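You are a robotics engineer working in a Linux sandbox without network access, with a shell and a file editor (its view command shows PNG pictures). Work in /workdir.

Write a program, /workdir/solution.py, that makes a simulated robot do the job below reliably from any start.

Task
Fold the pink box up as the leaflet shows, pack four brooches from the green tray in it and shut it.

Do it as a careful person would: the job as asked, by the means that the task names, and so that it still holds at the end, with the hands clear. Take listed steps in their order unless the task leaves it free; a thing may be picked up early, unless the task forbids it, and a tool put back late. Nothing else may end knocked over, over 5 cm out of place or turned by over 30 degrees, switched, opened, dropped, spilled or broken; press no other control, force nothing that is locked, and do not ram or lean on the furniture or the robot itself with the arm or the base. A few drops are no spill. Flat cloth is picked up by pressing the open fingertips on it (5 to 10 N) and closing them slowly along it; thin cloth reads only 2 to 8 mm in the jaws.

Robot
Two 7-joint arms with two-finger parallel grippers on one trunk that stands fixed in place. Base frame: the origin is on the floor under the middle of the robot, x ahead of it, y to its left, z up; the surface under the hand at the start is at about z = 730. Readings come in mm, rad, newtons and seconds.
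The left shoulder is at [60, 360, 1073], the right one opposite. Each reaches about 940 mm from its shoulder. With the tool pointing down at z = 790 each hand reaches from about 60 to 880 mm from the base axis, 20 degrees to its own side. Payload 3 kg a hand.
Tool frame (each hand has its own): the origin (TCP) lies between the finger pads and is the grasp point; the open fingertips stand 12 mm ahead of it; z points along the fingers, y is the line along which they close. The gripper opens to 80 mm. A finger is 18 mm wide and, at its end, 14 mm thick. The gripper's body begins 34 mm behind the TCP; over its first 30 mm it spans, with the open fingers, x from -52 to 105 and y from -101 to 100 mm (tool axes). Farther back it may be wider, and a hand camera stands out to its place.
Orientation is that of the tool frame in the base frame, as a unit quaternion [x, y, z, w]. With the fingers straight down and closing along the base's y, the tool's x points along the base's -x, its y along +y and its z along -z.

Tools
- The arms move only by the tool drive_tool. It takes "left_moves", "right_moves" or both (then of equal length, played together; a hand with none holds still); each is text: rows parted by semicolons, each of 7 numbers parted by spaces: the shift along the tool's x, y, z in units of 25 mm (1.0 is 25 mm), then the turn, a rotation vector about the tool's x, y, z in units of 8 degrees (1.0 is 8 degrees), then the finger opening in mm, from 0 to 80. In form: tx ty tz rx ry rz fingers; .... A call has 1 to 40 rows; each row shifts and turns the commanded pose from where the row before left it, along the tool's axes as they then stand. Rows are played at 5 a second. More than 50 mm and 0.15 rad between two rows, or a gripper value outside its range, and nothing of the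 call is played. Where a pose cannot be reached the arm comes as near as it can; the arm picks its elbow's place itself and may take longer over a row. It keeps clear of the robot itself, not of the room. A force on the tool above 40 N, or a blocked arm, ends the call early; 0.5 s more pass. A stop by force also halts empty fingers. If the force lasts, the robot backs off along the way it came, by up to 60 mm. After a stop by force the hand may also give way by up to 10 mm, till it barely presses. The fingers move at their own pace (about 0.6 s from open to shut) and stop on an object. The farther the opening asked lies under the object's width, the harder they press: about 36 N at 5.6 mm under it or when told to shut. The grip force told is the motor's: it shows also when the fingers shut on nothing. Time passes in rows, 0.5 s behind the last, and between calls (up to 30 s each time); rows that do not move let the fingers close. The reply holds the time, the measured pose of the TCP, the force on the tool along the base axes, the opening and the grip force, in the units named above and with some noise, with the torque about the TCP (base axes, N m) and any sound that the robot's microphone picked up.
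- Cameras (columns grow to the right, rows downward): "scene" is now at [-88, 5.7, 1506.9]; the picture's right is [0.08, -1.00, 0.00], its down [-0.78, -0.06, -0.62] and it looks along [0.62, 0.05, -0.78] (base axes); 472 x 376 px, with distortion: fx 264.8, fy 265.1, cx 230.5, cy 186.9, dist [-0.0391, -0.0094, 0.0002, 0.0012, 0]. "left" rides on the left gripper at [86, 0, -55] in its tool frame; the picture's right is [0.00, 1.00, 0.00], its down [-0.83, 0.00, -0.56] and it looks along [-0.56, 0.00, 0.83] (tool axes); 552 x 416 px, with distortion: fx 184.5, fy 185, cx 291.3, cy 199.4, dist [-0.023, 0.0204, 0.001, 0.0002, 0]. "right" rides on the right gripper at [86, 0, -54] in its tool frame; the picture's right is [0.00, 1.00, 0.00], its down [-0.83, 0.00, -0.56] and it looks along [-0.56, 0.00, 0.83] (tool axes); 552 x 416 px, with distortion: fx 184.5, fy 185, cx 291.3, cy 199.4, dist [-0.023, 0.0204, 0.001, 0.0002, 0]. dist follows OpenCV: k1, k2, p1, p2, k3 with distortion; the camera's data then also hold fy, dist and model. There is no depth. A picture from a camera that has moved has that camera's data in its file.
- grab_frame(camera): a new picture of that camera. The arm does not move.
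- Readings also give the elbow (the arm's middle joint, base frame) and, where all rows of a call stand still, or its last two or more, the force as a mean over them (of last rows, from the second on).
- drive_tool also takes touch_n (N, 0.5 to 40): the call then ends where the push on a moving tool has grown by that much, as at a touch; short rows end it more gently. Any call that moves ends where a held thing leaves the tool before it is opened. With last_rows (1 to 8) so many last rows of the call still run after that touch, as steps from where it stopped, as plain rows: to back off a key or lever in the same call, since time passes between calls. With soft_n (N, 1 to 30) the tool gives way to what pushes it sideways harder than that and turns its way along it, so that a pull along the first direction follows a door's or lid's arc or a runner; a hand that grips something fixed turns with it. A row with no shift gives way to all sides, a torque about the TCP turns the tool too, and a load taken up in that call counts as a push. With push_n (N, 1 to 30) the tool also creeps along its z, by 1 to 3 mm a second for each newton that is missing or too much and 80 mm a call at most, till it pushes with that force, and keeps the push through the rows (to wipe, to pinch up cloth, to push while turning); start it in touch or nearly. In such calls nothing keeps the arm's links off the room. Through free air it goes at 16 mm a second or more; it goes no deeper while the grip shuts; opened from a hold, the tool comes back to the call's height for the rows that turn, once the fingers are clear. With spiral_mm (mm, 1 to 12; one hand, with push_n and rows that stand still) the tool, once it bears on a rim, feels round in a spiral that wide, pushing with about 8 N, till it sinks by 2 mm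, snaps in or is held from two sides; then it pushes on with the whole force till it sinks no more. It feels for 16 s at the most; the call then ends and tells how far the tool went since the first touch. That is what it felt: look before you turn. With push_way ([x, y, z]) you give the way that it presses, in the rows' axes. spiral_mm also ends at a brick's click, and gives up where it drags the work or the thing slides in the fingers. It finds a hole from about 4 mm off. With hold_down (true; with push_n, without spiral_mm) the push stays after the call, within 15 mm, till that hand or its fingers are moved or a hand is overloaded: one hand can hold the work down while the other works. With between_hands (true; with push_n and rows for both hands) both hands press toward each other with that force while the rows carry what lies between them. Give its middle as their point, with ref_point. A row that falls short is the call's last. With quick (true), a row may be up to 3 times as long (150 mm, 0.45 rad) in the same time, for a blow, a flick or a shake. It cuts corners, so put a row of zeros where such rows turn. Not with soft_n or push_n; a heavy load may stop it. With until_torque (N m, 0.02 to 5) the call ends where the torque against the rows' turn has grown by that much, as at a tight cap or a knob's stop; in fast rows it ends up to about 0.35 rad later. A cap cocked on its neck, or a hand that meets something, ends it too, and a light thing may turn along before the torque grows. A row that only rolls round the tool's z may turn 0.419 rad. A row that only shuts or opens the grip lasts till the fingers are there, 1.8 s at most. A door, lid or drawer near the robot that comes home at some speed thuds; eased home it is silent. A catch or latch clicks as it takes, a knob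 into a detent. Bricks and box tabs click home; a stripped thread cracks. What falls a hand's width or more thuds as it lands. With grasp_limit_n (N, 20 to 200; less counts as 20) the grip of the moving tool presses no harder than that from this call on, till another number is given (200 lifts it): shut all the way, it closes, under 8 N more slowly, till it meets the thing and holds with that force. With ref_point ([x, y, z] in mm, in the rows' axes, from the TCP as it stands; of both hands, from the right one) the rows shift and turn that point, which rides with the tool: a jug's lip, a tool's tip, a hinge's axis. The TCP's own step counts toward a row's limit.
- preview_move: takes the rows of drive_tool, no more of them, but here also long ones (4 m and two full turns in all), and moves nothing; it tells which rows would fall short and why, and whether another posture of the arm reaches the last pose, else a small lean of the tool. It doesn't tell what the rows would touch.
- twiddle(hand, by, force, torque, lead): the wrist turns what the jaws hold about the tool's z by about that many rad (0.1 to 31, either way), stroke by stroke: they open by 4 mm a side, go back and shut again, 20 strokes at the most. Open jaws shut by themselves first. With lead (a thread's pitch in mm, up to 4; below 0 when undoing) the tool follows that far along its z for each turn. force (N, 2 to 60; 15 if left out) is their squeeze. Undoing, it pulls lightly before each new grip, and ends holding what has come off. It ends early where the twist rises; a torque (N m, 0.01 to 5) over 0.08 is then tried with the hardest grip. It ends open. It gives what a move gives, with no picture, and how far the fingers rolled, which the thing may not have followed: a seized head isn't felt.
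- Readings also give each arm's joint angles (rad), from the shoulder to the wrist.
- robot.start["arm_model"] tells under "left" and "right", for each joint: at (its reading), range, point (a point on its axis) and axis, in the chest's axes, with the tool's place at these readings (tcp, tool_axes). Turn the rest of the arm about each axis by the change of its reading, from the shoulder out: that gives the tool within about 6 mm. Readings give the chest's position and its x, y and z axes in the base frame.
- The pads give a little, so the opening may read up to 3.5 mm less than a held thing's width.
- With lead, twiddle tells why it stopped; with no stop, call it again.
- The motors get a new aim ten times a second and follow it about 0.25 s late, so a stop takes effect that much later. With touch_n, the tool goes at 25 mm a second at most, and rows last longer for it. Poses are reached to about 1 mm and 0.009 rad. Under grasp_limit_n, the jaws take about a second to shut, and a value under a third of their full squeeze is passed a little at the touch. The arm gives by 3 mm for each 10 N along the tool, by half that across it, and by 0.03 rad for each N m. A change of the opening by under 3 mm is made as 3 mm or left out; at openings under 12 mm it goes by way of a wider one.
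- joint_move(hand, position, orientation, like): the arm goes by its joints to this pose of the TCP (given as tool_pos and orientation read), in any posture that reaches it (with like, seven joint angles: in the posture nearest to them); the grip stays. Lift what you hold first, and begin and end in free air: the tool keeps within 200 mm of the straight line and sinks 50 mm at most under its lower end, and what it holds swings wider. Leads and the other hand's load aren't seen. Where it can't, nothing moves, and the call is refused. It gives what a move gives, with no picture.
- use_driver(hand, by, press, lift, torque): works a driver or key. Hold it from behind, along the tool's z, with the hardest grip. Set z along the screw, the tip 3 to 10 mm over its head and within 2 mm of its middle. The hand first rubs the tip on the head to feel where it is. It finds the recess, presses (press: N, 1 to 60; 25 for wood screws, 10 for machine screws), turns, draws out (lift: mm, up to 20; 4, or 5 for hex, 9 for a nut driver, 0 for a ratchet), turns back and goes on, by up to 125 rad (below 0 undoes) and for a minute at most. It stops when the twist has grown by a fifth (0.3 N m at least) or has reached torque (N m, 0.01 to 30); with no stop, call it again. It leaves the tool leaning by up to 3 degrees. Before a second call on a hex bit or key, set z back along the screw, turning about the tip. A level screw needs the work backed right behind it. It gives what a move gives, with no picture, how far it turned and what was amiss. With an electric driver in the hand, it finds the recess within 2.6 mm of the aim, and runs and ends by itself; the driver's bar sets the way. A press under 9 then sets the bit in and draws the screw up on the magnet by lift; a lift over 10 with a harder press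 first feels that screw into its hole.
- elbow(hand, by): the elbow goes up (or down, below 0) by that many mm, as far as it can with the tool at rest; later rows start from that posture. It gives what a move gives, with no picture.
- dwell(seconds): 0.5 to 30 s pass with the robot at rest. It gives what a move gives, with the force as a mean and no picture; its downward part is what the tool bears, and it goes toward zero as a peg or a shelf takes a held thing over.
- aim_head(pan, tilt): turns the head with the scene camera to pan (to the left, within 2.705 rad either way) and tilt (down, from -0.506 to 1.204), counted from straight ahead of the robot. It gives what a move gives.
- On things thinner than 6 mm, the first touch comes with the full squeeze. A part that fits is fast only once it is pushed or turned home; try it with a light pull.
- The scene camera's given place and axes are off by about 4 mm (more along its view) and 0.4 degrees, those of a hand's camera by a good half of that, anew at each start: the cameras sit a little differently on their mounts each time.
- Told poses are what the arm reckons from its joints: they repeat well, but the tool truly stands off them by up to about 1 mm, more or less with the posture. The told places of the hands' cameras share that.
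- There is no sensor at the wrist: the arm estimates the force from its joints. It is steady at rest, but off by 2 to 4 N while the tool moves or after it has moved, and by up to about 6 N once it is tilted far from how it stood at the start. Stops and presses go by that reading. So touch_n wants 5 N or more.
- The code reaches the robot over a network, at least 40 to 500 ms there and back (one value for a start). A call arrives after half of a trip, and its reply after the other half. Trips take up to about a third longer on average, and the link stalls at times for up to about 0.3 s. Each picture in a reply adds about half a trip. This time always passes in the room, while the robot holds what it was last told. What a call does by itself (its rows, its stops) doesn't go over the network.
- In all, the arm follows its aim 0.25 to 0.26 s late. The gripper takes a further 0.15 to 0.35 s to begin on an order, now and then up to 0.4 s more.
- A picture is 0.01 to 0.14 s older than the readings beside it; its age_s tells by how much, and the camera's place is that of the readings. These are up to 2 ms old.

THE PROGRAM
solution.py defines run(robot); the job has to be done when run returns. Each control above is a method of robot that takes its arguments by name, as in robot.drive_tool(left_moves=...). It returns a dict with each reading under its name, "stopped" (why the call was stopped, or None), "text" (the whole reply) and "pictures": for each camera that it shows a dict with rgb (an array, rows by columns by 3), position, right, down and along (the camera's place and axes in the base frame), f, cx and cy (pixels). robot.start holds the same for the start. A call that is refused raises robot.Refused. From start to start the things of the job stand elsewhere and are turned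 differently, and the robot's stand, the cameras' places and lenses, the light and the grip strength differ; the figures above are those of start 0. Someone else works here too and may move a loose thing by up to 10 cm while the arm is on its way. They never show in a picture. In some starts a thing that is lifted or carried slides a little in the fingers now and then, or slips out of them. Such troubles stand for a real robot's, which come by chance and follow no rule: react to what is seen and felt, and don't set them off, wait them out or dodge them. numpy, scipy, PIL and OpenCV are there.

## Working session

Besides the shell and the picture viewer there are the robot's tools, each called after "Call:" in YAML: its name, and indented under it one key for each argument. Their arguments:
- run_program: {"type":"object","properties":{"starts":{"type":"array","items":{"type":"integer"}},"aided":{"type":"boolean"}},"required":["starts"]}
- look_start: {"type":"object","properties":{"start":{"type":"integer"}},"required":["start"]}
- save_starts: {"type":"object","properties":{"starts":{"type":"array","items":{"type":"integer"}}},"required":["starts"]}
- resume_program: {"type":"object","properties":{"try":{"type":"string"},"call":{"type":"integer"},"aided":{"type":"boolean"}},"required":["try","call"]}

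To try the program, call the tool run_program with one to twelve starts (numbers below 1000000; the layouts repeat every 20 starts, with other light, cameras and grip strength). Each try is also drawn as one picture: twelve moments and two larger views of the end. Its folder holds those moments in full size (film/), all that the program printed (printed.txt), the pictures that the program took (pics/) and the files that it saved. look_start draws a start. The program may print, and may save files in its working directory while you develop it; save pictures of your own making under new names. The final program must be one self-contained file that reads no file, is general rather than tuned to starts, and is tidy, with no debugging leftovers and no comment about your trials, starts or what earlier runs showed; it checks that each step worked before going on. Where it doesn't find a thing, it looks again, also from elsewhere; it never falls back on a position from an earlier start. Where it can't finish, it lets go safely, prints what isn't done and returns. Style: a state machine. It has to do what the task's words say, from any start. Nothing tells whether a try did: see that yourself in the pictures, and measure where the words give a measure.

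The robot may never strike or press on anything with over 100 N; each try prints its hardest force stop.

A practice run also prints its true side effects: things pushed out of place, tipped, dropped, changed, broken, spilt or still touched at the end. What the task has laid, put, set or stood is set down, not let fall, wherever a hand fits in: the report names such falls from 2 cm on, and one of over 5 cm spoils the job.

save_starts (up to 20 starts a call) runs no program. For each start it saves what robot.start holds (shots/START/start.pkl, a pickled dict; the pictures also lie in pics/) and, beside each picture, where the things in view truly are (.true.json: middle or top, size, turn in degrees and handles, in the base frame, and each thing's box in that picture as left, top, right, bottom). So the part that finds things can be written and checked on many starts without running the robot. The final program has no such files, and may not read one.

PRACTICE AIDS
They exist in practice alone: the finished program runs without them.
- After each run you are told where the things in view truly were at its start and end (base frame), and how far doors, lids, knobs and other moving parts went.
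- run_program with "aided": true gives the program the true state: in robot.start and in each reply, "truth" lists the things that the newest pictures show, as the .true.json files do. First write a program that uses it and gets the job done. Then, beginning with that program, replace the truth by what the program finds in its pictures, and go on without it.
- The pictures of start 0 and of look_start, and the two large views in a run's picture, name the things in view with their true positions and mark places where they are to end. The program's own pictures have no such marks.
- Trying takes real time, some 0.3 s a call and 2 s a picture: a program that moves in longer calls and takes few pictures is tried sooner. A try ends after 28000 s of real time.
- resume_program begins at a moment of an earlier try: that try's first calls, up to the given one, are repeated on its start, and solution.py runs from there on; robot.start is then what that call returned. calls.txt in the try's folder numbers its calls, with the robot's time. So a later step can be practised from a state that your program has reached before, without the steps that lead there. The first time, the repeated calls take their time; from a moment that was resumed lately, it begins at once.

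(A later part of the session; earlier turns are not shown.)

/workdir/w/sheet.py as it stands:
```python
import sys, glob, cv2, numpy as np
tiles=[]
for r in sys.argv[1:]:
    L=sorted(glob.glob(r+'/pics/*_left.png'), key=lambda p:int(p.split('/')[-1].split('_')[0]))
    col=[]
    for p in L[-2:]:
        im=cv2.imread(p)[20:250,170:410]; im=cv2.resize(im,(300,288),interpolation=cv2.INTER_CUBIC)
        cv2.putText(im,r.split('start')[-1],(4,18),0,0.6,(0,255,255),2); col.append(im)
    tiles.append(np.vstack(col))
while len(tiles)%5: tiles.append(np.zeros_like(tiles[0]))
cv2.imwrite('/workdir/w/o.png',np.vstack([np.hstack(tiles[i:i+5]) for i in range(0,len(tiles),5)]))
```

Call:
run_program:
  starts: [130,131,132,133,134,135,136,137,138,139]

```text
start 130: the program ran to its end; ended at 779 s after 349 calls; force stops 0; side effects: none; picture: runs/080_start130/film.png
truly, at the start (base frame, mm): pink box middle [575.0, 221.0, 731.0], turned -8.0 degrees; brooch middle [789.0, -95.0, 746.0], turned -57.0 degrees; pink box inside top [575.0, 223.0, 733.0], turned -8.0 degrees; brooch middle [706.0, -161.0, 746.0], turned -17.0 degrees; brooch middle [715.0, -86.0, 746.0], turned 23.0 degrees; brooch middle [780.0, -170.0, 746.0], turned -97.0 degrees; pink box left side middle [470.0, 235.0, 731.0], turned to -0.0 degrees (shut 90.0, open 0.0); pink box back wall middle [588.0, 316.0, 731.0], turned to -0.0 degrees (shut 90.0, open 0.0); pink box left back ear middle [483.0, 330.0, 731.0], turned to 0.0 degrees (shut 90.0, open 0.0); pink box front wall middle [562.0, 126.0, 731.0], turned to -0.0 degrees (shut 90.0, open 0.0); pink box left front ear middle [457.0, 139.0, 731.0], turned to -0.0 degrees (shut 90.0, open 0.0); pink box wall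 top middle [558.0, 98.0, 731.0], turned to -0.0 degrees (shut 90.0, open 0.0); pink box right side middle [680.0, 207.0, 731.0], turned to -0.0 degrees (shut 90.0, open 0.0); pink box inner wall middle [555.0, 71.0, 731.0], turned to 0.0 degrees (shut 90.0, open 0.0); green tray middle [747.0, -128.0, 735.0], turned 83.0 degrees; pink box right back ear middle [693.0, 301.0, 731.0], turned to 0.0 degrees (shut 90.0, open 0.0)
truly, at the end (base frame, mm): pink box lid middle [540.0, 99.0, 780.0], turned to 93.0 degrees (shut 90.0, open 0.0); pink box wall top middle [537.0, 24.0, 781.0], turned to 84.9 degrees (shut 90.0, open 0.0); pink box front wall middle [537.0, 20.0, 756.0], turned to 89.4 degrees (shut 90.0, open 0.0); pink box back wall middle [542.0, 165.0, 756.0], turned to 87.5 degrees (shut 90.0, open 0.0); pink box inner wall middle [537.0, 27.0, 757.0], turned to 94.3 degrees (shut 90.0, open 0.0); pink box left lid wing middle [463.0, 99.0, 761.0], turned to 90.7 degrees (shut 90.0, open 0.0); pink box right side middle [621.0, 89.0, 756.0], turned to 89.6 degrees (shut 90.0, open 0.0); pink box left side middle [458.0, 95.0, 756.0], turned to 89.6 degrees (shut 90.0, open 0.0); green tray middle [747.0, -128.0, 735.0], turned 83.0 degrees; box leaflet middle [918.0, 257.0, 863.0], turned -80.0 degrees
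truly, parts that move: pink box left side turns from 90 (shut) to 0 (open) degrees: -0 at the start, -0.2 to 150.5 on the way, 89.6 at the end; pink box back wall turns from 90 (shut) to 0 (open) degrees: -0 at the start, -0.2 to 90.6 on the way, 87.5 at the end; pink box left back ear turns from 90 (shut) to 0 (open) degrees: 0 at the start, -40.5 to 172 on the way, 90.3 at the end; pink box front wall turns from 90 (shut) to 0 (open) degrees: -0 at the start, -0.1 to 91.7 on the way, 89.4 at the end; pink box left front ear turns from 90 (shut) to 0 (open) degrees: -0 at the start, -40.5 to 160.8 on the way, 89.6 at the end; pink box wall top turns from 90 (shut) to 0 (open) degrees: -0 at the start, -0.1 to 88 on the way, 84.9 at the end; pink box right side turns from 90 (shut) to 0 (open) degrees: -0 at the start, -0 to 148.5 on the way, 89.6 at the end; pink box inner wall turns from 90 (shut) to 0 (open) degrees: 0 at the start, 0 to 107.8 on the way, 94.3 at the end
The box is folded, packed and shut.

start 131: the program ran to its end; ended at 655 s after 371 calls; force stops 1, the hardest at 40 N; side effects: none; picture: runs/080_start131/film.png
truly, at the start (base frame, mm): pink box middle [591.0, 211.0, 731.0], turned -16.0 degrees; brooch middle [630.0, -157.0, 746.0], turned 140.0 degrees; pink box inside top [591.0, 213.0, 733.0], turned -16.0 degrees; brooch middle [593.0, -223.0, 746.0], turned -180.0 degrees; brooch middle [528.0, -185.0, 746.0], turned 100.0 degrees; brooch middle [565.0, -120.0, 746.0], turned 60.0 degrees; pink box right side middle [693.0, 182.0, 731.0], turned to -0.0 degrees (shut 90.0, open 0.0); pink box right front ear middle [667.0, 89.0, 731.0], turned to -0.0 degrees (shut 90.0, open 0.0); pink box front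 wall middle [565.0, 118.0, 731.0], turned to -0.0 degrees (shut 90.0, open 0.0); pink box wall top middle [557.0, 91.0, 731.0], turned to -0.0 degrees (shut 90.0, open 0.0); green tray middle [579.0, -172.0, 735.0], turned -120.0 degrees; pink box inner wall middle [550.0, 65.0, 731.0], turned to 0.0 degrees (shut 90.0, open 0.0); pink box right back ear middle [719.0, 275.0, 731.0], turned to 0.0 degrees (shut 90.0, open 0.0); pink box back wall middle [617.0, 304.0, 731.0], turned to -0.0 degrees (shut 90.0, open 0.0); pink box left front ear middle [462.0, 146.0, 731.0], turned to -0.0 degrees (shut 90.0, open 0.0); pink box left side middle [489.0, 240.0, 731.0], turned to -0.0 degrees (shut 90.0, open 0.0)
truly, at the end (base frame, mm): pink box lid middle [488.0, 98.0, 778.0], turned to 94.3 degrees (shut 90.0, open 0.0); pink box wall top middle [484.0, 22.0, 781.0], turned to 87.4 degrees (shut 90.0, open 0.0); pink box front wall middle [484.0, 19.0, 756.0], turned to 89.4 degrees (shut 90.0, open 0.0); pink box back wall middle [491.0, 163.0, 756.0], turned to 87.5 degrees (shut 90.0, open 0.0); pink box inner wall middle [484.0, 26.0, 757.0], turned to 91.8 degrees (shut 90.0, open 0.0); green tray middle [579.0, -172.0, 735.0], turned -120.0 degrees; pink box left side middle [406.0, 94.0, 756.0], turned to 89.6 degrees (shut 90.0, open 0.0); pink box right side middle [569.0, 87.0, 756.0], turned to 89.6 degrees (shut 90.0, open 0.0); box leaflet middle [879.0, 307.0, 863.0], turned -88.0 degrees
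truly, parts that move: pink box right side turns from 90 (shut) to 0 (open) degrees: -0 at the start, -0 to 148.8 on the way, 89.6 at the end; pink box right front ear turns from 90 (shut) to 0 (open) degrees: -0 at the start, -34 to 163.4 on the way, 89.6 at the end; pink box front wall turns from 90 (shut) to 0 (open) degrees: -0 at the start, -0 to 91.1 on the way, 89.4 at the end; pink box wall top turns from 90 (shut) to 0 (open) degrees: -0 at the start, -0.1 to 97.1 on the way, 87.4 at the end; pink box inner wall turns from 90 (shut) to 0 (open) degrees: 0 at the start, 0 to 106.3 on the way, 91.8 at the end; pink box right back ear turns from 90 (shut) to 0 (open) degrees: 0 at the start, -33.9 to 172 on the way, 89.4 at the end; pink box back wall turns from 90 (shut) to 0 (open) degrees: -0 at the start, -0.1 to 90.5 on the way, 87.5 at the end; pink box left front ear turns from 90 (shut) to 0 (open) degrees: -0 at the start, -42.2 to 160 on the way, 89.6 at the end
fold_wing: the edge of the near wing has slipped off the finger
The box is folded, packed and shut.

start 132: the program ran to its end; ended at 662 s after 367 calls; force stops 0; side effects: none; picture: runs/080_start132/film.png
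truly, at the start (base frame, mm): pink box middle [600.0, 212.0, 731.0], turned 18.0 degrees; brooch middle [613.0, -135.0, 746.0], turned 163.0 degrees; pink box inside top [600.0, 214.0, 733.0], turned 18.0 degrees; brooch middle [539.0, -126.0, 746.0], turned 83.0 degrees; brooch middle [530.0, -200.0, 746.0], turned 123.0 degrees; brooch middle [604.0, -210.0, 746.0], turned -157.0 degrees; pink box left side middle [500.0, 179.0, 731.0], turned to -0.0 degrees (shut 90.0, open 0.0); pink box left back ear middle [470.0, 270.0, 731.0], turned to 0.0 degrees (shut 90.0, open 0.0); green tray middle [572.0, -168.0, 735.0], turned -97.0 degrees; pink box left front ear middle [530.0, 86.0, 731.0], turned to -0.0 degrees (shut 90.0, open 0.0); pink box back wall middle [570.0, 303.0, 731.0], turned to -0.0 degrees (shut 90.0, open 0.0); pink box front wall middle [630.0, 120.0, 731.0], turned to -0.0 degrees (shut 90.0, open 0.0); pink box wall top middle [639.0, 94.0, 731.0], turned to -0.0 degrees (shut 90.0, open 0.0); pink box inner wall middle [648.0, 68.0, 731.0], turned to 0.0 degrees (shut 90.0, open 0.0); pink box right side middle [701.0, 245.0, 731.0], turned to -0.0 degrees (shut 90.0, open 0.0); pink box left lid wing middle [450.0, 363.0, 731.0], turned to 0.0 degrees (shut 90.0, open 0.0)
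truly, at the end (base frame, mm): pink box lid middle [493.0, 96.0, 779.0], turned to 94.1 degrees (shut 90.0, open 0.0); pink box wall top middle [491.0, 20.0, 781.0], turned to 85.6 degrees (shut 90.0, open 0.0); pink box back wall middle [494.0, 162.0, 756.0], turned to 87.5 degrees (shut 90.0, open 0.0); pink box front wall middle [491.0, 17.0, 756.0], turned to 89.4 degrees (shut 90.0, open 0.0); pink box inner wall middle [491.0, 24.0, 757.0], turned to 93.6 degrees (shut 90.0, open 0.0); green tray middle [572.0, -168.0, 735.0], turned -97.0 degrees; pink box left side middle [411.0, 90.0, 756.0], turned to 89.6 degrees (shut 90.0, open 0.0); pink box right side middle [574.0, 87.0, 756.0], turned to 89.6 degrees (shut 90.0, open 0.0); box leaflet middle [868.0, 329.0, 863.0], turned -81.0 degrees
truly, parts that move: pink box left side turns from 90 (shut) to 0 (open) degrees: -0 at the start, -0 to 150.8 on the way, 89.6 at the end; pink box left back ear turns from 90 (shut) to 0 (open) degrees: 0 at the start, -41.6 to 172 on the way, 89.4 at the end; pink box left front ear turns from 90 (shut) to 0 (open) degrees: -0 at the start, -41.6 to 159.4 on the way, 89.6 at the end; pink box back wall turns from 90 (shut) to 0 (open) degrees: -0 at the start, -0.2 to 90.5 on the way, 87.5 at the end; pink box front wall turns from 90 (shut) to 0 (open) degrees: -0 at the start, -0 to 91.3 on the way, 89.4 at the end; pink box wall top turns from 90 (shut) to 0 (open) degrees: -0 at the start, -0.1 to 89.4 on the way, 85.6 at the end; pink box inner wall turns from 90 (shut) to 0 (open) degrees: 0 at the start, 0 to 107.5 on the way, 93.6 at the end; pink box right side turns from 90 (shut) to 0 (open) degrees: -0 at the start, -0 to 149.4 on the way, 89.6 at the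 end
The box is folded, packed and shut.

start 133: the program ran to its end; ended at 687 s after 366 calls; force stops 0; side effects: none; picture: runs/080_start133/film.png
truly, at the start (base frame, mm): pink box middle [552.0, 282.0, 731.0], turned 9.0 degrees; brooch middle [594.0, -96.0, 746.0], turned 163.0 degrees; pink box inside top [552.0, 284.0, 733.0], turned 9.0 degrees; brooch middle [616.0, 7.0, 746.0], turned -157.0 degrees; brooch middle [553.0, -33.0, 746.0], turned 123.0 degrees; brooch middle [657.0, -56.0, 746.0], turned -117.0 degrees; green tray middle [606.0, -44.0, 735.0], turned -57.0 degrees; pink box back wall middle [537.0, 377.0, 731.0], turned to -0.0 degrees (shut 90.0, open 0.0); pink box left side middle [447.0, 266.0, 731.0], turned to -0.0 degrees (shut 90.0, open 0.0); pink box front wall middle [567.0, 187.0, 731.0], turned to -0.0 degrees (shut 90.0, open 0.0); pink box left back ear middle [433.0, 360.0, 731.0], turned to 0.0 degrees (shut 90.0, open 0.0); pink box right side middle [657.0, 299.0, 731.0], turned to -0.0 degrees (shut 90.0, open 0.0); pink box wall top middle [572.0, 159.0, 731.0], turned to -0.0 degrees (shut 90.0, open 0.0); pink box left front ear middle [463.0, 169.0, 731.0], turned to -0.0 degrees (shut 90.0, open 0.0); pink box right back ear middle [642.0, 393.0, 731.0], turned to 0.0 degrees (shut 90.0, open 0.0); pink box inner wall middle [576.0, 132.0, 731.0], turned to 0.0 degrees (shut 90.0, open 0.0)
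truly, at the end (base frame, mm): pink box lid middle [440.0, 161.0, 780.0], turned to 92.7 degrees (shut 90.0, open 0.0); pink box wall top middle [439.0, 85.0, 781.0], turned to 84.4 degrees (shut 90.0, open 0.0); pink box front wall middle [439.0, 82.0, 756.0], turned to 89.4 degrees (shut 90.0, open 0.0); pink box back wall middle [441.0, 226.0, 756.0], turned to 87.4 degrees (shut 90.0, open 0.0); pink box inner wall middle [439.0, 89.0, 757.0], turned to 94.7 degrees (shut 90.0, open 0.0); pink box lid flap middle [439.0, 93.0, 760.0], turned to 86.9 degrees (shut 90.0, open 0.0); pink box left lid wing middle [362.0, 159.0, 762.0], turned to 88.4 degrees (shut 90.0, open 0.0); pink box left side middle [358.0, 155.0, 756.0], turned to 89.5 degrees (shut 90.0, open 0.0); pink box right side middle [521.0, 152.0, 756.0], turned to 89.5 degrees (shut 90.0, open 0.0); green tray middle [606.0, -44.0, 735.0], turned -57.0 degrees; box leaflet middle [842.0, 336.0, 863.0], turned -72.0 degrees
truly, parts that move: pink box back wall turns from 90 (shut) to 0 (open) degrees: -0 at the start, -0.3 to 90.5 on the way, 87.4 at the end; pink box left side turns from 90 (shut) to 0 (open) degrees: -0 at the start, -0 to 152 on the way, 89.5 at the end; pink box front wall turns from 90 (shut) to 0 (open) degrees: -0 at the start, -0 to 91.7 on the way, 89.4 at the end; pink box left back ear turns from 90 (shut) to 0 (open) degrees: 0 at the start, -46.1 to 172 on the way, 89.4 at the end; pink box right side turns from 90 (shut) to 0 (open) degrees: -0 at the start, -0 to 149.3 on the way, 89.5 at the end; pink box wall top turns from 90 (shut) to 0 (open) degrees: -0 at the start, -0.1 to 87 on the way, 84.4 at the end; pink box left front ear turns from 90 (shut) to 0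 (open) degrees: -0 at the start, -46.2 to 160.7 on the way, 89.6 at the end; pink box right back ear turns from 90 (shut) to 0 (open) degrees: 0 at the start, -36 to 172 on the way, 89.4 at the end
The box is folded, packed and shut.

start 134: the program ran to its end; ended at 694 s after 365 calls; force stops 0; side effects: none; picture: runs/080_start134/film.png
truly, at the start (base frame, mm): pink box middle [668.0, 213.0, 731.0], turned 11.0 degrees; brooch middle [640.0, -199.0, 746.0], turned 139.0 degrees; pink box inside top [667.0, 215.0, 733.0], turned 11.0 degrees; brooch middle [602.0, -264.0, 746.0], turned 179.0 degrees; brooch middle [576.0, -161.0, 746.0], turned 59.0 degrees; brooch middle [537.0, -225.0, 746.0], turned 99.0 degrees; pink box left side middle [563.0, 193.0, 731.0], turned to -0.0 degrees (shut 90.0, open 0.0); pink box left back ear middle [546.0, 287.0, 731.0], turned to 0.0 degrees (shut 90.0, open 0.0); pink box left front ear middle [582.0, 97.0, 731.0], turned to -0.0 degrees (shut 90.0, open 0.0); pink box front wall middle [686.0, 119.0, 731.0], turned to -0.0 degrees (shut 90.0, open 0.0); pink box back wall middle [650.0, 308.0, 731.0], turned to -0.0 degrees (shut 90.0, open 0.0); pink box wall top middle [691.0, 91.0, 731.0], turned to -0.0 degrees (shut 90.0, open 0.0); pink box inner wall middle [696.0, 64.0, 731.0], turned to 0.0 degrees (shut 90.0, open 0.0); pink box right side middle [772.0, 233.0, 731.0], turned to -0.0 degrees (shut 90.0, open 0.0); pink box left lid wing middle [538.0, 382.0, 731.0], turned to 0.0 degrees (shut 90.0, open 0.0); green tray middle [589.0, -213.0, 735.0], turned -121.0 degrees
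truly, at the end (base frame, mm): pink box lid middle [542.0, 96.0, 778.0], turned to 94.2 degrees (shut 90.0, open 0.0); pink box wall top middle [540.0, 20.0, 781.0], turned to 85.2 degrees (shut 90.0, open 0.0); pink box front wall middle [540.0, 17.0, 756.0], turned to 89.4 degrees (shut 90.0, open 0.0); pink box back wall middle [544.0, 162.0, 756.0], turned to 87.5 degrees (shut 90.0, open 0.0); pink box inner wall middle [540.0, 24.0, 757.0], turned to 94.0 degrees (shut 90.0, open 0.0); pink box lid flap middle [540.0, 29.0, 756.0], turned to 85.5 degrees (shut 90.0, open 0.0); green tray middle [589.0, -213.0, 735.0], turned -121.0 degrees; pink box right side middle [623.0, 87.0, 756.0], turned to 89.7 degrees (shut 90.0, open 0.0); pink box left side middle [460.0, 91.0, 756.0], turned to 89.7 degrees (shut 90.0, open 0.0); box leaflet middle [931.0, 150.0, 863.0], turned -75.0 degrees
truly, parts that move: pink box left side turns from 90 (shut) to 0 (open) degrees: -0 at the start, -0 to 150.4 on the way, 89.7 at the end; pink box left back ear turns from 90 (shut) to 0 (open) degrees: 0 at the start, -40.4 to 172 on the way, 89.4 at the end; pink box left front ear turns from 90 (shut) to 0 (open) degrees: -0 at the start, -40.4 to 160.9 on the way, 89.6 at the end; pink box front wall turns from 90 (shut) to 0 (open) degrees: -0 at the start, -0 to 91.2 on the way, 89.4 at the end; pink box back wall turns from 90 (shut) to 0 (open) degrees: -0 at the start, -0.1 to 90.5 on the way, 87.5 at the end; pink box wall top turns from 90 (shut) to 0 (open) degrees: -0 at the start, -0.1 to 88.3 on the way, 85.2 at the end; pink box inner wall turns from 90 (shut) to 0 (open) degrees: 0 at the start, 0 to 105.1 on the way, 94 at the end; pink box right side turns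 from 90 (shut) to 0 (open) degrees: -0 at the start, -0 to 148.4 on the way, 89.7 at the end
The box is folded, packed and shut.

start 135: the program ran to its end; ended at 680 s after 376 calls; force stops 0; side effects: none; picture: runs/080_start135/film.png
truly, at the start (base frame, mm): pink box middle [595.0, 214.0, 731.0], turned -11.0 degrees; brooch middle [587.0, -83.0, 746.0], turned -28.0 degrees; pink box inside top [595.0, 216.0, 733.0], turned -11.0 degrees; brooch middle [627.0, -147.0, 746.0], turned -108.0 degrees; brooch middle [563.0, -187.0, 746.0], turned -148.0 degrees; brooch middle [523.0, -123.0, 746.0], turned -68.0 degrees; green tray middle [575.0, -135.0, 735.0], turned 32.0 degrees; pink box right side middle [699.0, 194.0, 731.0], turned to -0.0 degrees (shut 90.0, open 0.0); pink box back wall middle [613.0, 309.0, 731.0], turned to -0.0 degrees (shut 90.0, open 0.0); pink box right back ear middle [717.0, 288.0, 731.0], turned to 0.0 degrees (shut 90.0, open 0.0); pink box front wall middle [576.0, 120.0, 731.0], turned to -0.0 degrees (shut 90.0, open 0.0); box leaflet middle [892.0, 287.0, 863.0], turned -84.0 degrees; pink box right front ear middle [680.0, 98.0, 731.0], turned to -0.0 degrees (shut 90.0, open 0.0); pink box left side middle [490.0, 234.0, 731.0], turned to -0.0 degrees (shut 90.0, open 0.0); pink box wall top middle [571.0, 92.0, 731.0], turned to -0.0 degrees (shut 90.0, open 0.0); pink box left back ear middle [509.0, 328.0, 731.0], turned to 0.0 degrees (shut 90.0, open 0.0)
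truly, at the end (base frame, mm): pink box lid middle [493.0, 96.0, 778.0], turned to 94.8 degrees (shut 90.0, open 0.0); pink box wall top middle [491.0, 20.0, 781.0], turned to 87.2 degrees (shut 90.0, open 0.0); pink box front wall middle [491.0, 17.0, 756.0], turned to 89.4 degrees (shut 90.0, open 0.0); pink box back wall middle [495.0, 161.0, 756.0], turned to 87.6 degrees (shut 90.0, open 0.0); green tray middle [575.0, -134.0, 735.0], turned 32.0 degrees; pink box inner wall middle [491.0, 24.0, 757.0], turned to 91.9 degrees (shut 90.0, open 0.0); pink box lid flap middle [491.0, 29.0, 755.0], turned to 84.9 degrees (shut 90.0, open 0.0); pink box left side middle [411.0, 91.0, 756.0], turned to 89.7 degrees (shut 90.0, open 0.0); pink box right side middle [574.0, 87.0, 756.0], turned to 89.7 degrees (shut 90.0, open 0.0); box leaflet middle [892.0, 287.0, 863.0], turned -84.0 degrees
truly, parts that move: pink box right side turns from 90 (shut) to 0 (open) degrees: -0 at the start, -0 to 150.6 on the way, 89.7 at the end; pink box back wall turns from 90 (shut) to 0 (open) degrees: -0 at the start, -0.2 to 90.5 on the way, 87.6 at the end; pink box right back ear turns from 90 (shut) to 0 (open) degrees: 0 at the start, -40.8 to 172 on the way, 89.4 at the end; pink box front wall turns from 90 (shut) to 0 (open) degrees: -0 at the start, -0 to 91.1 on the way, 89.4 at the end; pink box right front ear turns from 90 (shut) to 0 (open) degrees: -0 at the start, -40.9 to 159.5 on the way, 90.3 at the end; pink box left side turns from 90 (shut) to 0 (open) degrees: -0 at the start, -0.1 to 152.3 on the way, 89.7 at the end; pink box wall top turns from 90 (shut) to 0 (open) degrees: -0 at the start, -0.1 to 98 on the way, 87.2 at the end; pink box left back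 ear turns from 90 (shut) to 0 (open) degrees: 0 at the start, -47 to 172 on the way, 89.4 at the end
fold_wing: the edge of the near wing has slipped off the finger
fold_wing: the box seems to have been moved
The box is folded, packed and shut.

start 136: the program ran to its end; ended at 748 s after 365 calls; force stops 0; side effects: none; picture: runs/080_start136/film.png
truly, at the start (base frame, mm): pink box middle [560.0, 203.0, 731.0], turned 2.0 degrees; brooch middle [474.0, -41.0, 746.0], turned -95.0 degrees; pink box inside top [560.0, 205.0, 733.0], turned 2.0 degrees; brooch middle [480.0, -115.0, 746.0], turned -175.0 degrees; brooch middle [555.0, -108.0, 746.0], turned -135.0 degrees; brooch middle [549.0, -33.0, 746.0], turned -55.0 degrees; pink box left back ear middle [451.0, 295.0, 731.0], turned to 0.0 degrees (shut 90.0, open 0.0); pink box left lid wing middle [458.0, 390.0, 731.0], turned to 0.0 degrees (shut 90.0, open 0.0); pink box back wall middle [557.0, 299.0, 731.0], turned to -0.0 degrees (shut 90.0, open 0.0); pink box lid middle [554.0, 390.0, 731.0], turned to 0.0 degrees (shut 90.0, open 0.0); green tray middle [514.0, -74.0, 735.0], turned 5.0 degrees; pink box left side middle [454.0, 200.0, 731.0], turned to -0.0 degrees (shut 90.0, open 0.0); pink box lid flap middle [551.0, 477.0, 731.0], turned to 0.0 degrees (shut 90.0, open 0.0); pink box right back ear middle [663.0, 302.0, 731.0], turned to 0.0 degrees (shut 90.0, open 0.0); pink box right lid wing middle [649.0, 397.0, 731.0], turned to 0.0 degrees (shut 90.0, open 0.0); pink box left front ear middle [457.0, 102.0, 731.0], turned to -0.0 degrees (shut 90.0, open 0.0)
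truly, at the end (base frame, mm): pink box lid middle [432.0, 139.0, 778.0], turned to 94.6 degrees (shut 90.0, open 0.0); pink box wall top middle [430.0, 63.0, 781.0], turned to 85.4 degrees (shut 90.0, open 0.0); pink box front wall middle [430.0, 60.0, 756.0], turned to 89.4 degrees (shut 90.0, open 0.0); pink box back wall middle [434.0, 205.0, 756.0], turned to 87.6 degrees (shut 90.0, open 0.0); green tray middle [514.0, -74.0, 735.0], turned 5.0 degrees; pink box inner wall middle [430.0, 67.0, 757.0], turned to 93.8 degrees (shut 90.0, open 0.0); pink box lid flap middle [430.0, 72.0, 755.0], turned to 85.2 degrees (shut 90.0, open 0.0); pink box left side middle [350.0, 134.0, 756.0], turned to 89.7 degrees (shut 90.0, open 0.0); pink box right side middle [514.0, 130.0, 756.0], turned to 89.7 degrees (shut 90.0, open 0.0); box leaflet middle [824.0, 321.0, 863.0], turned -82.0 degrees
truly, parts that move: pink box left back ear turns from 90 (shut) to 0 (open) degrees: 0 at the start, -39 to 172 on the way, 89.6 at the end; pink box left lid wing turns from 90 (shut) to 0 (open) degrees: 0 at the start, 0 to 170.2 on the way, 88.4 at the end; pink box back wall turns from 90 (shut) to 0 (open) degrees: -0 at the start, -0.1 to 90.5 on the way, 87.6 at the end; pink box lid turns from 90 (shut) to 0 (open) degrees: 0 at the start, -0.2 to 94.6 on the way, 94.6 at the end; pink box left side turns from 90 (shut) to 0 (open) degrees: -0 at the start, -0.1 to 150.1 on the way, 89.7 at the end; pink box lid flap turns from 90 (shut) to 0 (open) degrees: 0 at the start, 0 to 138.5 on the way, 85.2 at the end; pink box right back ear turns from 90 (shut) to 0 (open) degrees: 0 at the start, -42.4 to 172 on the way, 89.4 at the end; pink box right lid wing turns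 from 90 (shut) to 0 (open) degrees: 0 at the start, 0 to 172 on the way, 90.1 at the end
The box is folded, packed and shut.

start 137: the program ran to its end; ended at 663 s after 377 calls; force stops 1, the hardest at 40 N; side effects: none; picture: runs/080_start137/film.png
truly, at the start (base frame, mm): pink box middle [526.0, 114.0, 731.0], turned -5.0 degrees; brooch middle [626.0, -287.0, 746.0], turned 38.0 degrees; pink box inside top [526.0, 115.0, 733.0], turned -5.0 degrees; brooch middle [676.0, -232.0, 746.0], turned -42.0 degrees; brooch middle [570.0, -237.0, 746.0], turned 78.0 degrees; brooch middle [620.0, -181.0, 746.0], turned -2.0 degrees; pink box right back ear middle [640.0, 199.0, 731.0], turned to 0.0 degrees (shut 90.0, open 0.0); green tray middle [623.0, -234.0, 735.0], turned 138.0 degrees; pink box right side middle [631.0, 104.0, 731.0], turned to -0.0 degrees (shut 90.0, open 0.0); pink box back wall middle [534.0, 210.0, 731.0], turned to -0.0 degrees (shut 90.0, open 0.0); pink box right lid wing middle [638.0, 294.0, 731.0], turned to 0.0 degrees (shut 90.0, open 0.0); box leaflet middle [878.0, 152.0, 863.0], turned -95.0 degrees; pink box lid middle [543.0, 300.0, 731.0], turned to 0.0 degrees (shut 90.0, open 0.0); pink box right front ear middle [622.0, 7.0, 731.0], turned to -0.0 degrees (shut 90.0, open 0.0); pink box left back ear middle [429.0, 219.0, 731.0], turned to 0.0 degrees (shut 90.0, open 0.0); pink box lid flap middle [551.0, 386.0, 731.0], turned to 0.0 degrees (shut 90.0, open 0.0)
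truly, at the end (base frame, mm): pink box wall top middle [506.0, 16.0, 781.0], turned to 85.9 degrees (shut 90.0, open 0.0); pink box lid middle [509.0, 92.0, 780.0], turned to 93.3 degrees (shut 90.0, open 0.0); pink box front wall middle [506.0, 13.0, 756.0], turned to 89.4 degrees (shut 90.0, open 0.0); pink box back wall middle [511.0, 157.0, 756.0], turned to 87.5 degrees (shut 90.0, open 0.0); pink box inner wall middle [506.0, 20.0, 757.0], turned to 93.2 degrees (shut 90.0, open 0.0); pink box lid flap middle [506.0, 24.0, 759.0], turned to 86.4 degrees (shut 90.0, open 0.0); pink box left side middle [427.0, 88.0, 756.0], turned to 89.6 degrees (shut 90.0, open 0.0); pink box right side middle [590.0, 81.0, 756.0], turned to 89.6 degrees (shut 90.0, open 0.0); green tray middle [623.0, -235.0, 735.0], turned 138.0 degrees; box leaflet middle [878.0, 152.0, 863.0], turned -95.0 degrees
truly, parts that move: pink box right back ear turns from 90 (shut) to 0 (open) degrees: 0 at the start, -36.4 to 172 on the way, 89.4 at the end; pink box right side turns from 90 (shut) to 0 (open) degrees: -0 at the start, -0 to 149.4 on the way, 89.6 at the end; pink box back wall turns from 90 (shut) to 0 (open) degrees: -0 at the start, -0.1 to 90.5 on the way, 87.5 at the end; pink box right lid wing turns from 90 (shut) to 0 (open) degrees: 0 at the start, 0 to 172 on the way, 88.3 at the end; pink box lid turns from 90 (shut) to 0 (open) degrees: 0 at the start, -0.2 to 93.3 on the way, 93.3 at the end; pink box right front ear turns from 90 (shut) to 0 (open) degrees: -0 at the start, -36.4 to 159 on the way, 89.6 at the end; pink box left back ear turns from 90 (shut) to 0 (open) degrees: 0 at the start, -46.3 to 172 on the way, 89.4 at the end; pink box lid flap turns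 from 90 (shut) to 0 (open) degrees: 0 at the start, 0 to 138.9 on the way, 86.4 at the end
fold_side: the edge of the far side has slipped off the finger
The box is folded, packed and shut.

start 138: the program ran to its end; ended at 824 s after 376 calls; force stops 0; side effects: none; picture: runs/080_start138/film.png
truly, at the start (base frame, mm): pink box middle [573.0, 254.0, 731.0], turned -9.0 degrees; brooch middle [558.0, -191.0, 746.0], turned -105.0 degrees; pink box inside top [573.0, 256.0, 733.0], turned -9.0 degrees; brooch middle [486.0, -171.0, 746.0], turned -25.0 degrees; brooch middle [506.0, -99.0, 746.0], turned 15.0 degrees; brooch middle [578.0, -119.0, 746.0], turned -65.0 degrees; green tray middle [532.0, -145.0, 735.0], turned 75.0 degrees; box leaflet middle [817.0, 264.0, 863.0], turned -93.0 degrees; pink box right side middle [678.0, 238.0, 731.0], turned to -0.0 degrees (shut 90.0, open 0.0); pink box right front ear middle [664.0, 142.0, 731.0], turned to -0.0 degrees (shut 90.0, open 0.0); pink box front wall middle [559.0, 159.0, 731.0], turned to -0.0 degrees (shut 90.0, open 0.0); pink box wall top middle [555.0, 131.0, 731.0], turned to -0.0 degrees (shut 90.0, open 0.0); pink box right back ear middle [692.0, 333.0, 731.0], turned to 0.0 degrees (shut 90.0, open 0.0); pink box back wall middle [587.0, 349.0, 731.0], turned to -0.0 degrees (shut 90.0, open 0.0); pink box inner wall middle [551.0, 104.0, 731.0], turned to 0.0 degrees (shut 90.0, open 0.0); pink box left side middle [468.0, 270.0, 731.0], turned to -0.0 degrees (shut 90.0, open 0.0)
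truly, at the end (base frame, mm): pink box lid middle [436.0, 98.0, 780.0], turned to 92.6 degrees (shut 90.0, open 0.0); pink box wall top middle [434.0, 22.0, 781.0], turned to 88.2 degrees (shut 90.0, open 0.0); pink box front wall middle [434.0, 19.0, 756.0], turned to 89.4 degrees (shut 90.0, open 0.0); pink box back wall middle [438.0, 163.0, 756.0], turned to 87.4 degrees (shut 90.0, open 0.0); pink box inner wall middle [434.0, 26.0, 757.0], turned to 91.0 degrees (shut 90.0, open 0.0); pink box lid flap middle [435.0, 31.0, 760.0], turned to 87.1 degrees (shut 90.0, open 0.0); green tray middle [532.0, -145.0, 735.0], turned 75.0 degrees; pink box left lid wing middle [360.0, 97.0, 762.0], turned to 90.5 degrees (shut 90.0, open 0.0); pink box left side middle [355.0, 93.0, 756.0], turned to 89.5 degrees (shut 90.0, open 0.0); pink box right side middle [518.0, 88.0, 756.0], turned to 89.5 degrees (shut 90.0, open 0.0); box leaflet middle [817.0, 264.0, 863.0], turned -93.0 degrees
truly, parts that move: pink box right side turns from 90 (shut) to 0 (open) degrees: -0 at the start, -0 to 150.5 on the way, 89.5 at the end; pink box right front ear turns from 90 (shut) to 0 (open) degrees: -0 at the start, -40.3 to 160 on the way, 90.1 at the end; pink box front wall turns from 90 (shut) to 0 (open) degrees: -0 at the start, -0 to 90.6 on the way, 89.4 at the end; pink box wall top turns from 90 (shut) to 0 (open) degrees: -0 at the start, -0.1 to 98.2 on the way, 88.2 at the end; pink box right back ear turns from 90 (shut) to 0 (open) degrees: 0 at the start, -40.3 to 172 on the way, 89.6 at the end; pink box back wall turns from 90 (shut) to 0 (open) degrees: -0 at the start, -0.1 to 90.5 on the way, 87.4 at the end; pink box inner wall turns from 90 (shut)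 to 0 (open) degrees: 0 at the start, 0 to 106.4 on the way, 91 at the end; pink box left side turns from 90 (shut) to 0 (open) degrees: -0 at the start, -0 to 150.7 on the way, 89.5 at the end
The box is folded, packed and shut.

start 139: the program ran to its end; ended at 666 s after 359 calls; force stops 0; side effects: none; picture: runs/080_start139/film.png
truly, at the start (base frame, mm): pink box middle [643.0, 283.0, 731.0], turned 8.0 degrees; brooch middle [717.0, -121.0, 746.0], turned 82.0 degrees; pink box inside top [643.0, 285.0, 733.0], turned 8.0 degrees; brooch middle [641.0, -125.0, 746.0], turned 122.0 degrees; brooch middle [714.0, -47.0, 746.0], turned 2.0 degrees; brooch middle [639.0, -50.0, 746.0], turned 42.0 degrees; pink box left side middle [538.0, 268.0, 731.0], turned to -0.0 degrees (shut 90.0, open 0.0); pink box left front ear middle [552.0, 171.0, 731.0], turned to -0.0 degrees (shut 90.0, open 0.0); pink box front wall middle [657.0, 188.0, 731.0], turned to -0.0 degrees (shut 90.0, open 0.0); pink box wall top middle [661.0, 160.0, 731.0], turned to -0.0 degrees (shut 90.0, open 0.0); green tray middle [678.0, -86.0, 735.0], turned -178.0 degrees; pink box inner wall middle [665.0, 133.0, 731.0], turned to 0.0 degrees (shut 90.0, open 0.0); pink box left back ear middle [524.0, 362.0, 731.0], turned to 0.0 degrees (shut 90.0, open 0.0); pink box back wall middle [629.0, 378.0, 731.0], turned to -0.0 degrees (shut 90.0, open 0.0); pink box right front ear middle [762.0, 202.0, 731.0], turned to -0.0 degrees (shut 90.0, open 0.0); pink box right side middle [748.0, 298.0, 731.0], turned to -0.0 degrees (shut 90.0, open 0.0)
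truly, at the end (base frame, mm): pink box lid middle [538.0, 116.0, 777.0], turned to 94.2 degrees (shut 90.0, open 0.0); pink box wall top middle [535.0, 42.0, 781.0], turned to 84.1 degrees (shut 90.0, open 0.0); pink box front wall middle [534.0, 38.0, 756.0], turned to 89.4 degrees (shut 90.0, open 0.0); pink box back wall middle [541.0, 182.0, 756.0], turned to 88.5 degrees (shut 90.0, open 0.0); pink box inner wall middle [535.0, 45.0, 757.0], turned to 95.0 degrees (shut 90.0, open 0.0); pink box left side middle [456.0, 114.0, 756.0], turned to 89.6 degrees (shut 90.0, open 0.0); pink box right side middle [619.0, 106.0, 756.0], turned to 89.6 degrees (shut 90.0, open 0.0); green tray middle [678.0, -86.0, 735.0], turned -178.0 degrees
truly, parts that move: pink box left side turns from 90 (shut) to 0 (open) degrees: -0 at the start, -0.1 to 152.6 on the way, 89.6 at the end; pink box left front ear turns from 90 (shut) to 0 (open) degrees: -0 at the start, -48.3 to 160 on the way, 89.6 at the end; pink box front wall turns from 90 (shut) to 0 (open) degrees: -0 at the start, -0 to 91.6 on the way, 89.4 at the end; pink box wall top turns from 90 (shut) to 0 (open) degrees: -0 at the start, -0.1 to 86.7 on the way, 84.1 at the end; pink box inner wall turns from 90 (shut) to 0 (open) degrees: 0 at the start, 0 to 109.9 on the way, 95 at the end; pink box left back ear turns from 90 (shut) to 0 (open) degrees: 0 at the start, -48.2 to 172 on the way, 89.5 at the end; pink box back wall turns from 90 (shut) to 0 (open) degrees: -0 at the start, -0.2 to 90.5 on the way, 88.5 at the end; pink box right front ear turns from 90 (shut) to 0 (open) degrees: -0 at the start, -31.3 to 161 on the way, 89.6 at the end
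The box is folded, packed and shut.
```

```bash
cd /workdir && cmp solution.py w/final_v2.py && echo same && python3 w/sheet.py runs/080_start13?
```

```text
same
```

View /workdir/w/o.png

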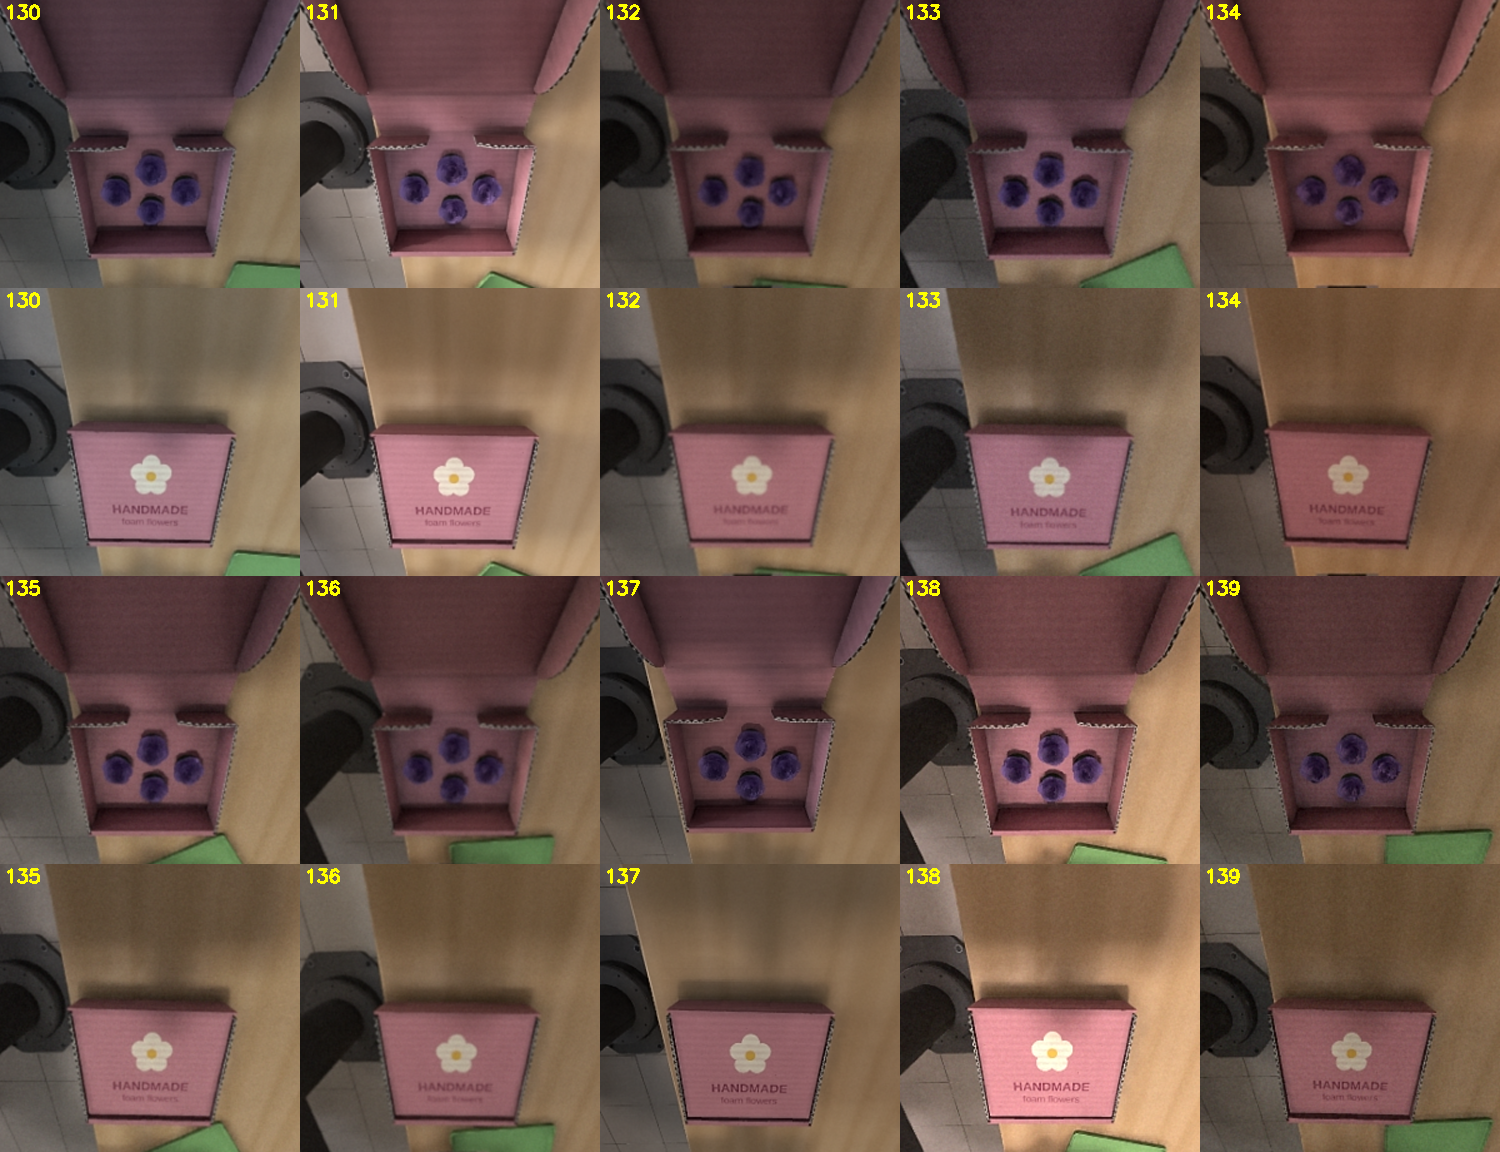

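```bash
cd /workdir; cmp solution.py w/final_v2.py && echo same; wc -l solution.py; ls runs | tail -15; cat w/sheet.py
```

```text
same
1286 solution.py
075_start115
076_start115
077_start115
078_start39
079_start115
080_start130
080_start131
080_start132
080_start133
080_start134
080_start135
080_start136
080_start137
080_start138
080_start139
import sys, glob, cv2, numpy as np
tiles=[]
for r in sys.argv[1:]:
    L=sorted(glob.glob(r+'/pics/*_left.png'), key=lambda p:int(p.split('/')[-1].split('_')[0]))
    col=[]
    for p in L[-2:]:
        im=cv2.imread(p)[20:250,170:410]; im=cv2.resize(im,(300,288),interpolation=cv2.INTER_CUBIC)
        cv2.putText(im,r.split('start')[-1],(4,18),0,0.6,(0,255,255),2); col.append(im)
    tiles.append(np.vstack(col))
while len(tiles)%5: tiles.append(np.zeros_like(tiles[0]))
cv2.imwrite('/workdir/w/o.png',np.vstack([np.hstack(tiles[i:i+5]) for i in range(0,len(tiles),5)]))
```

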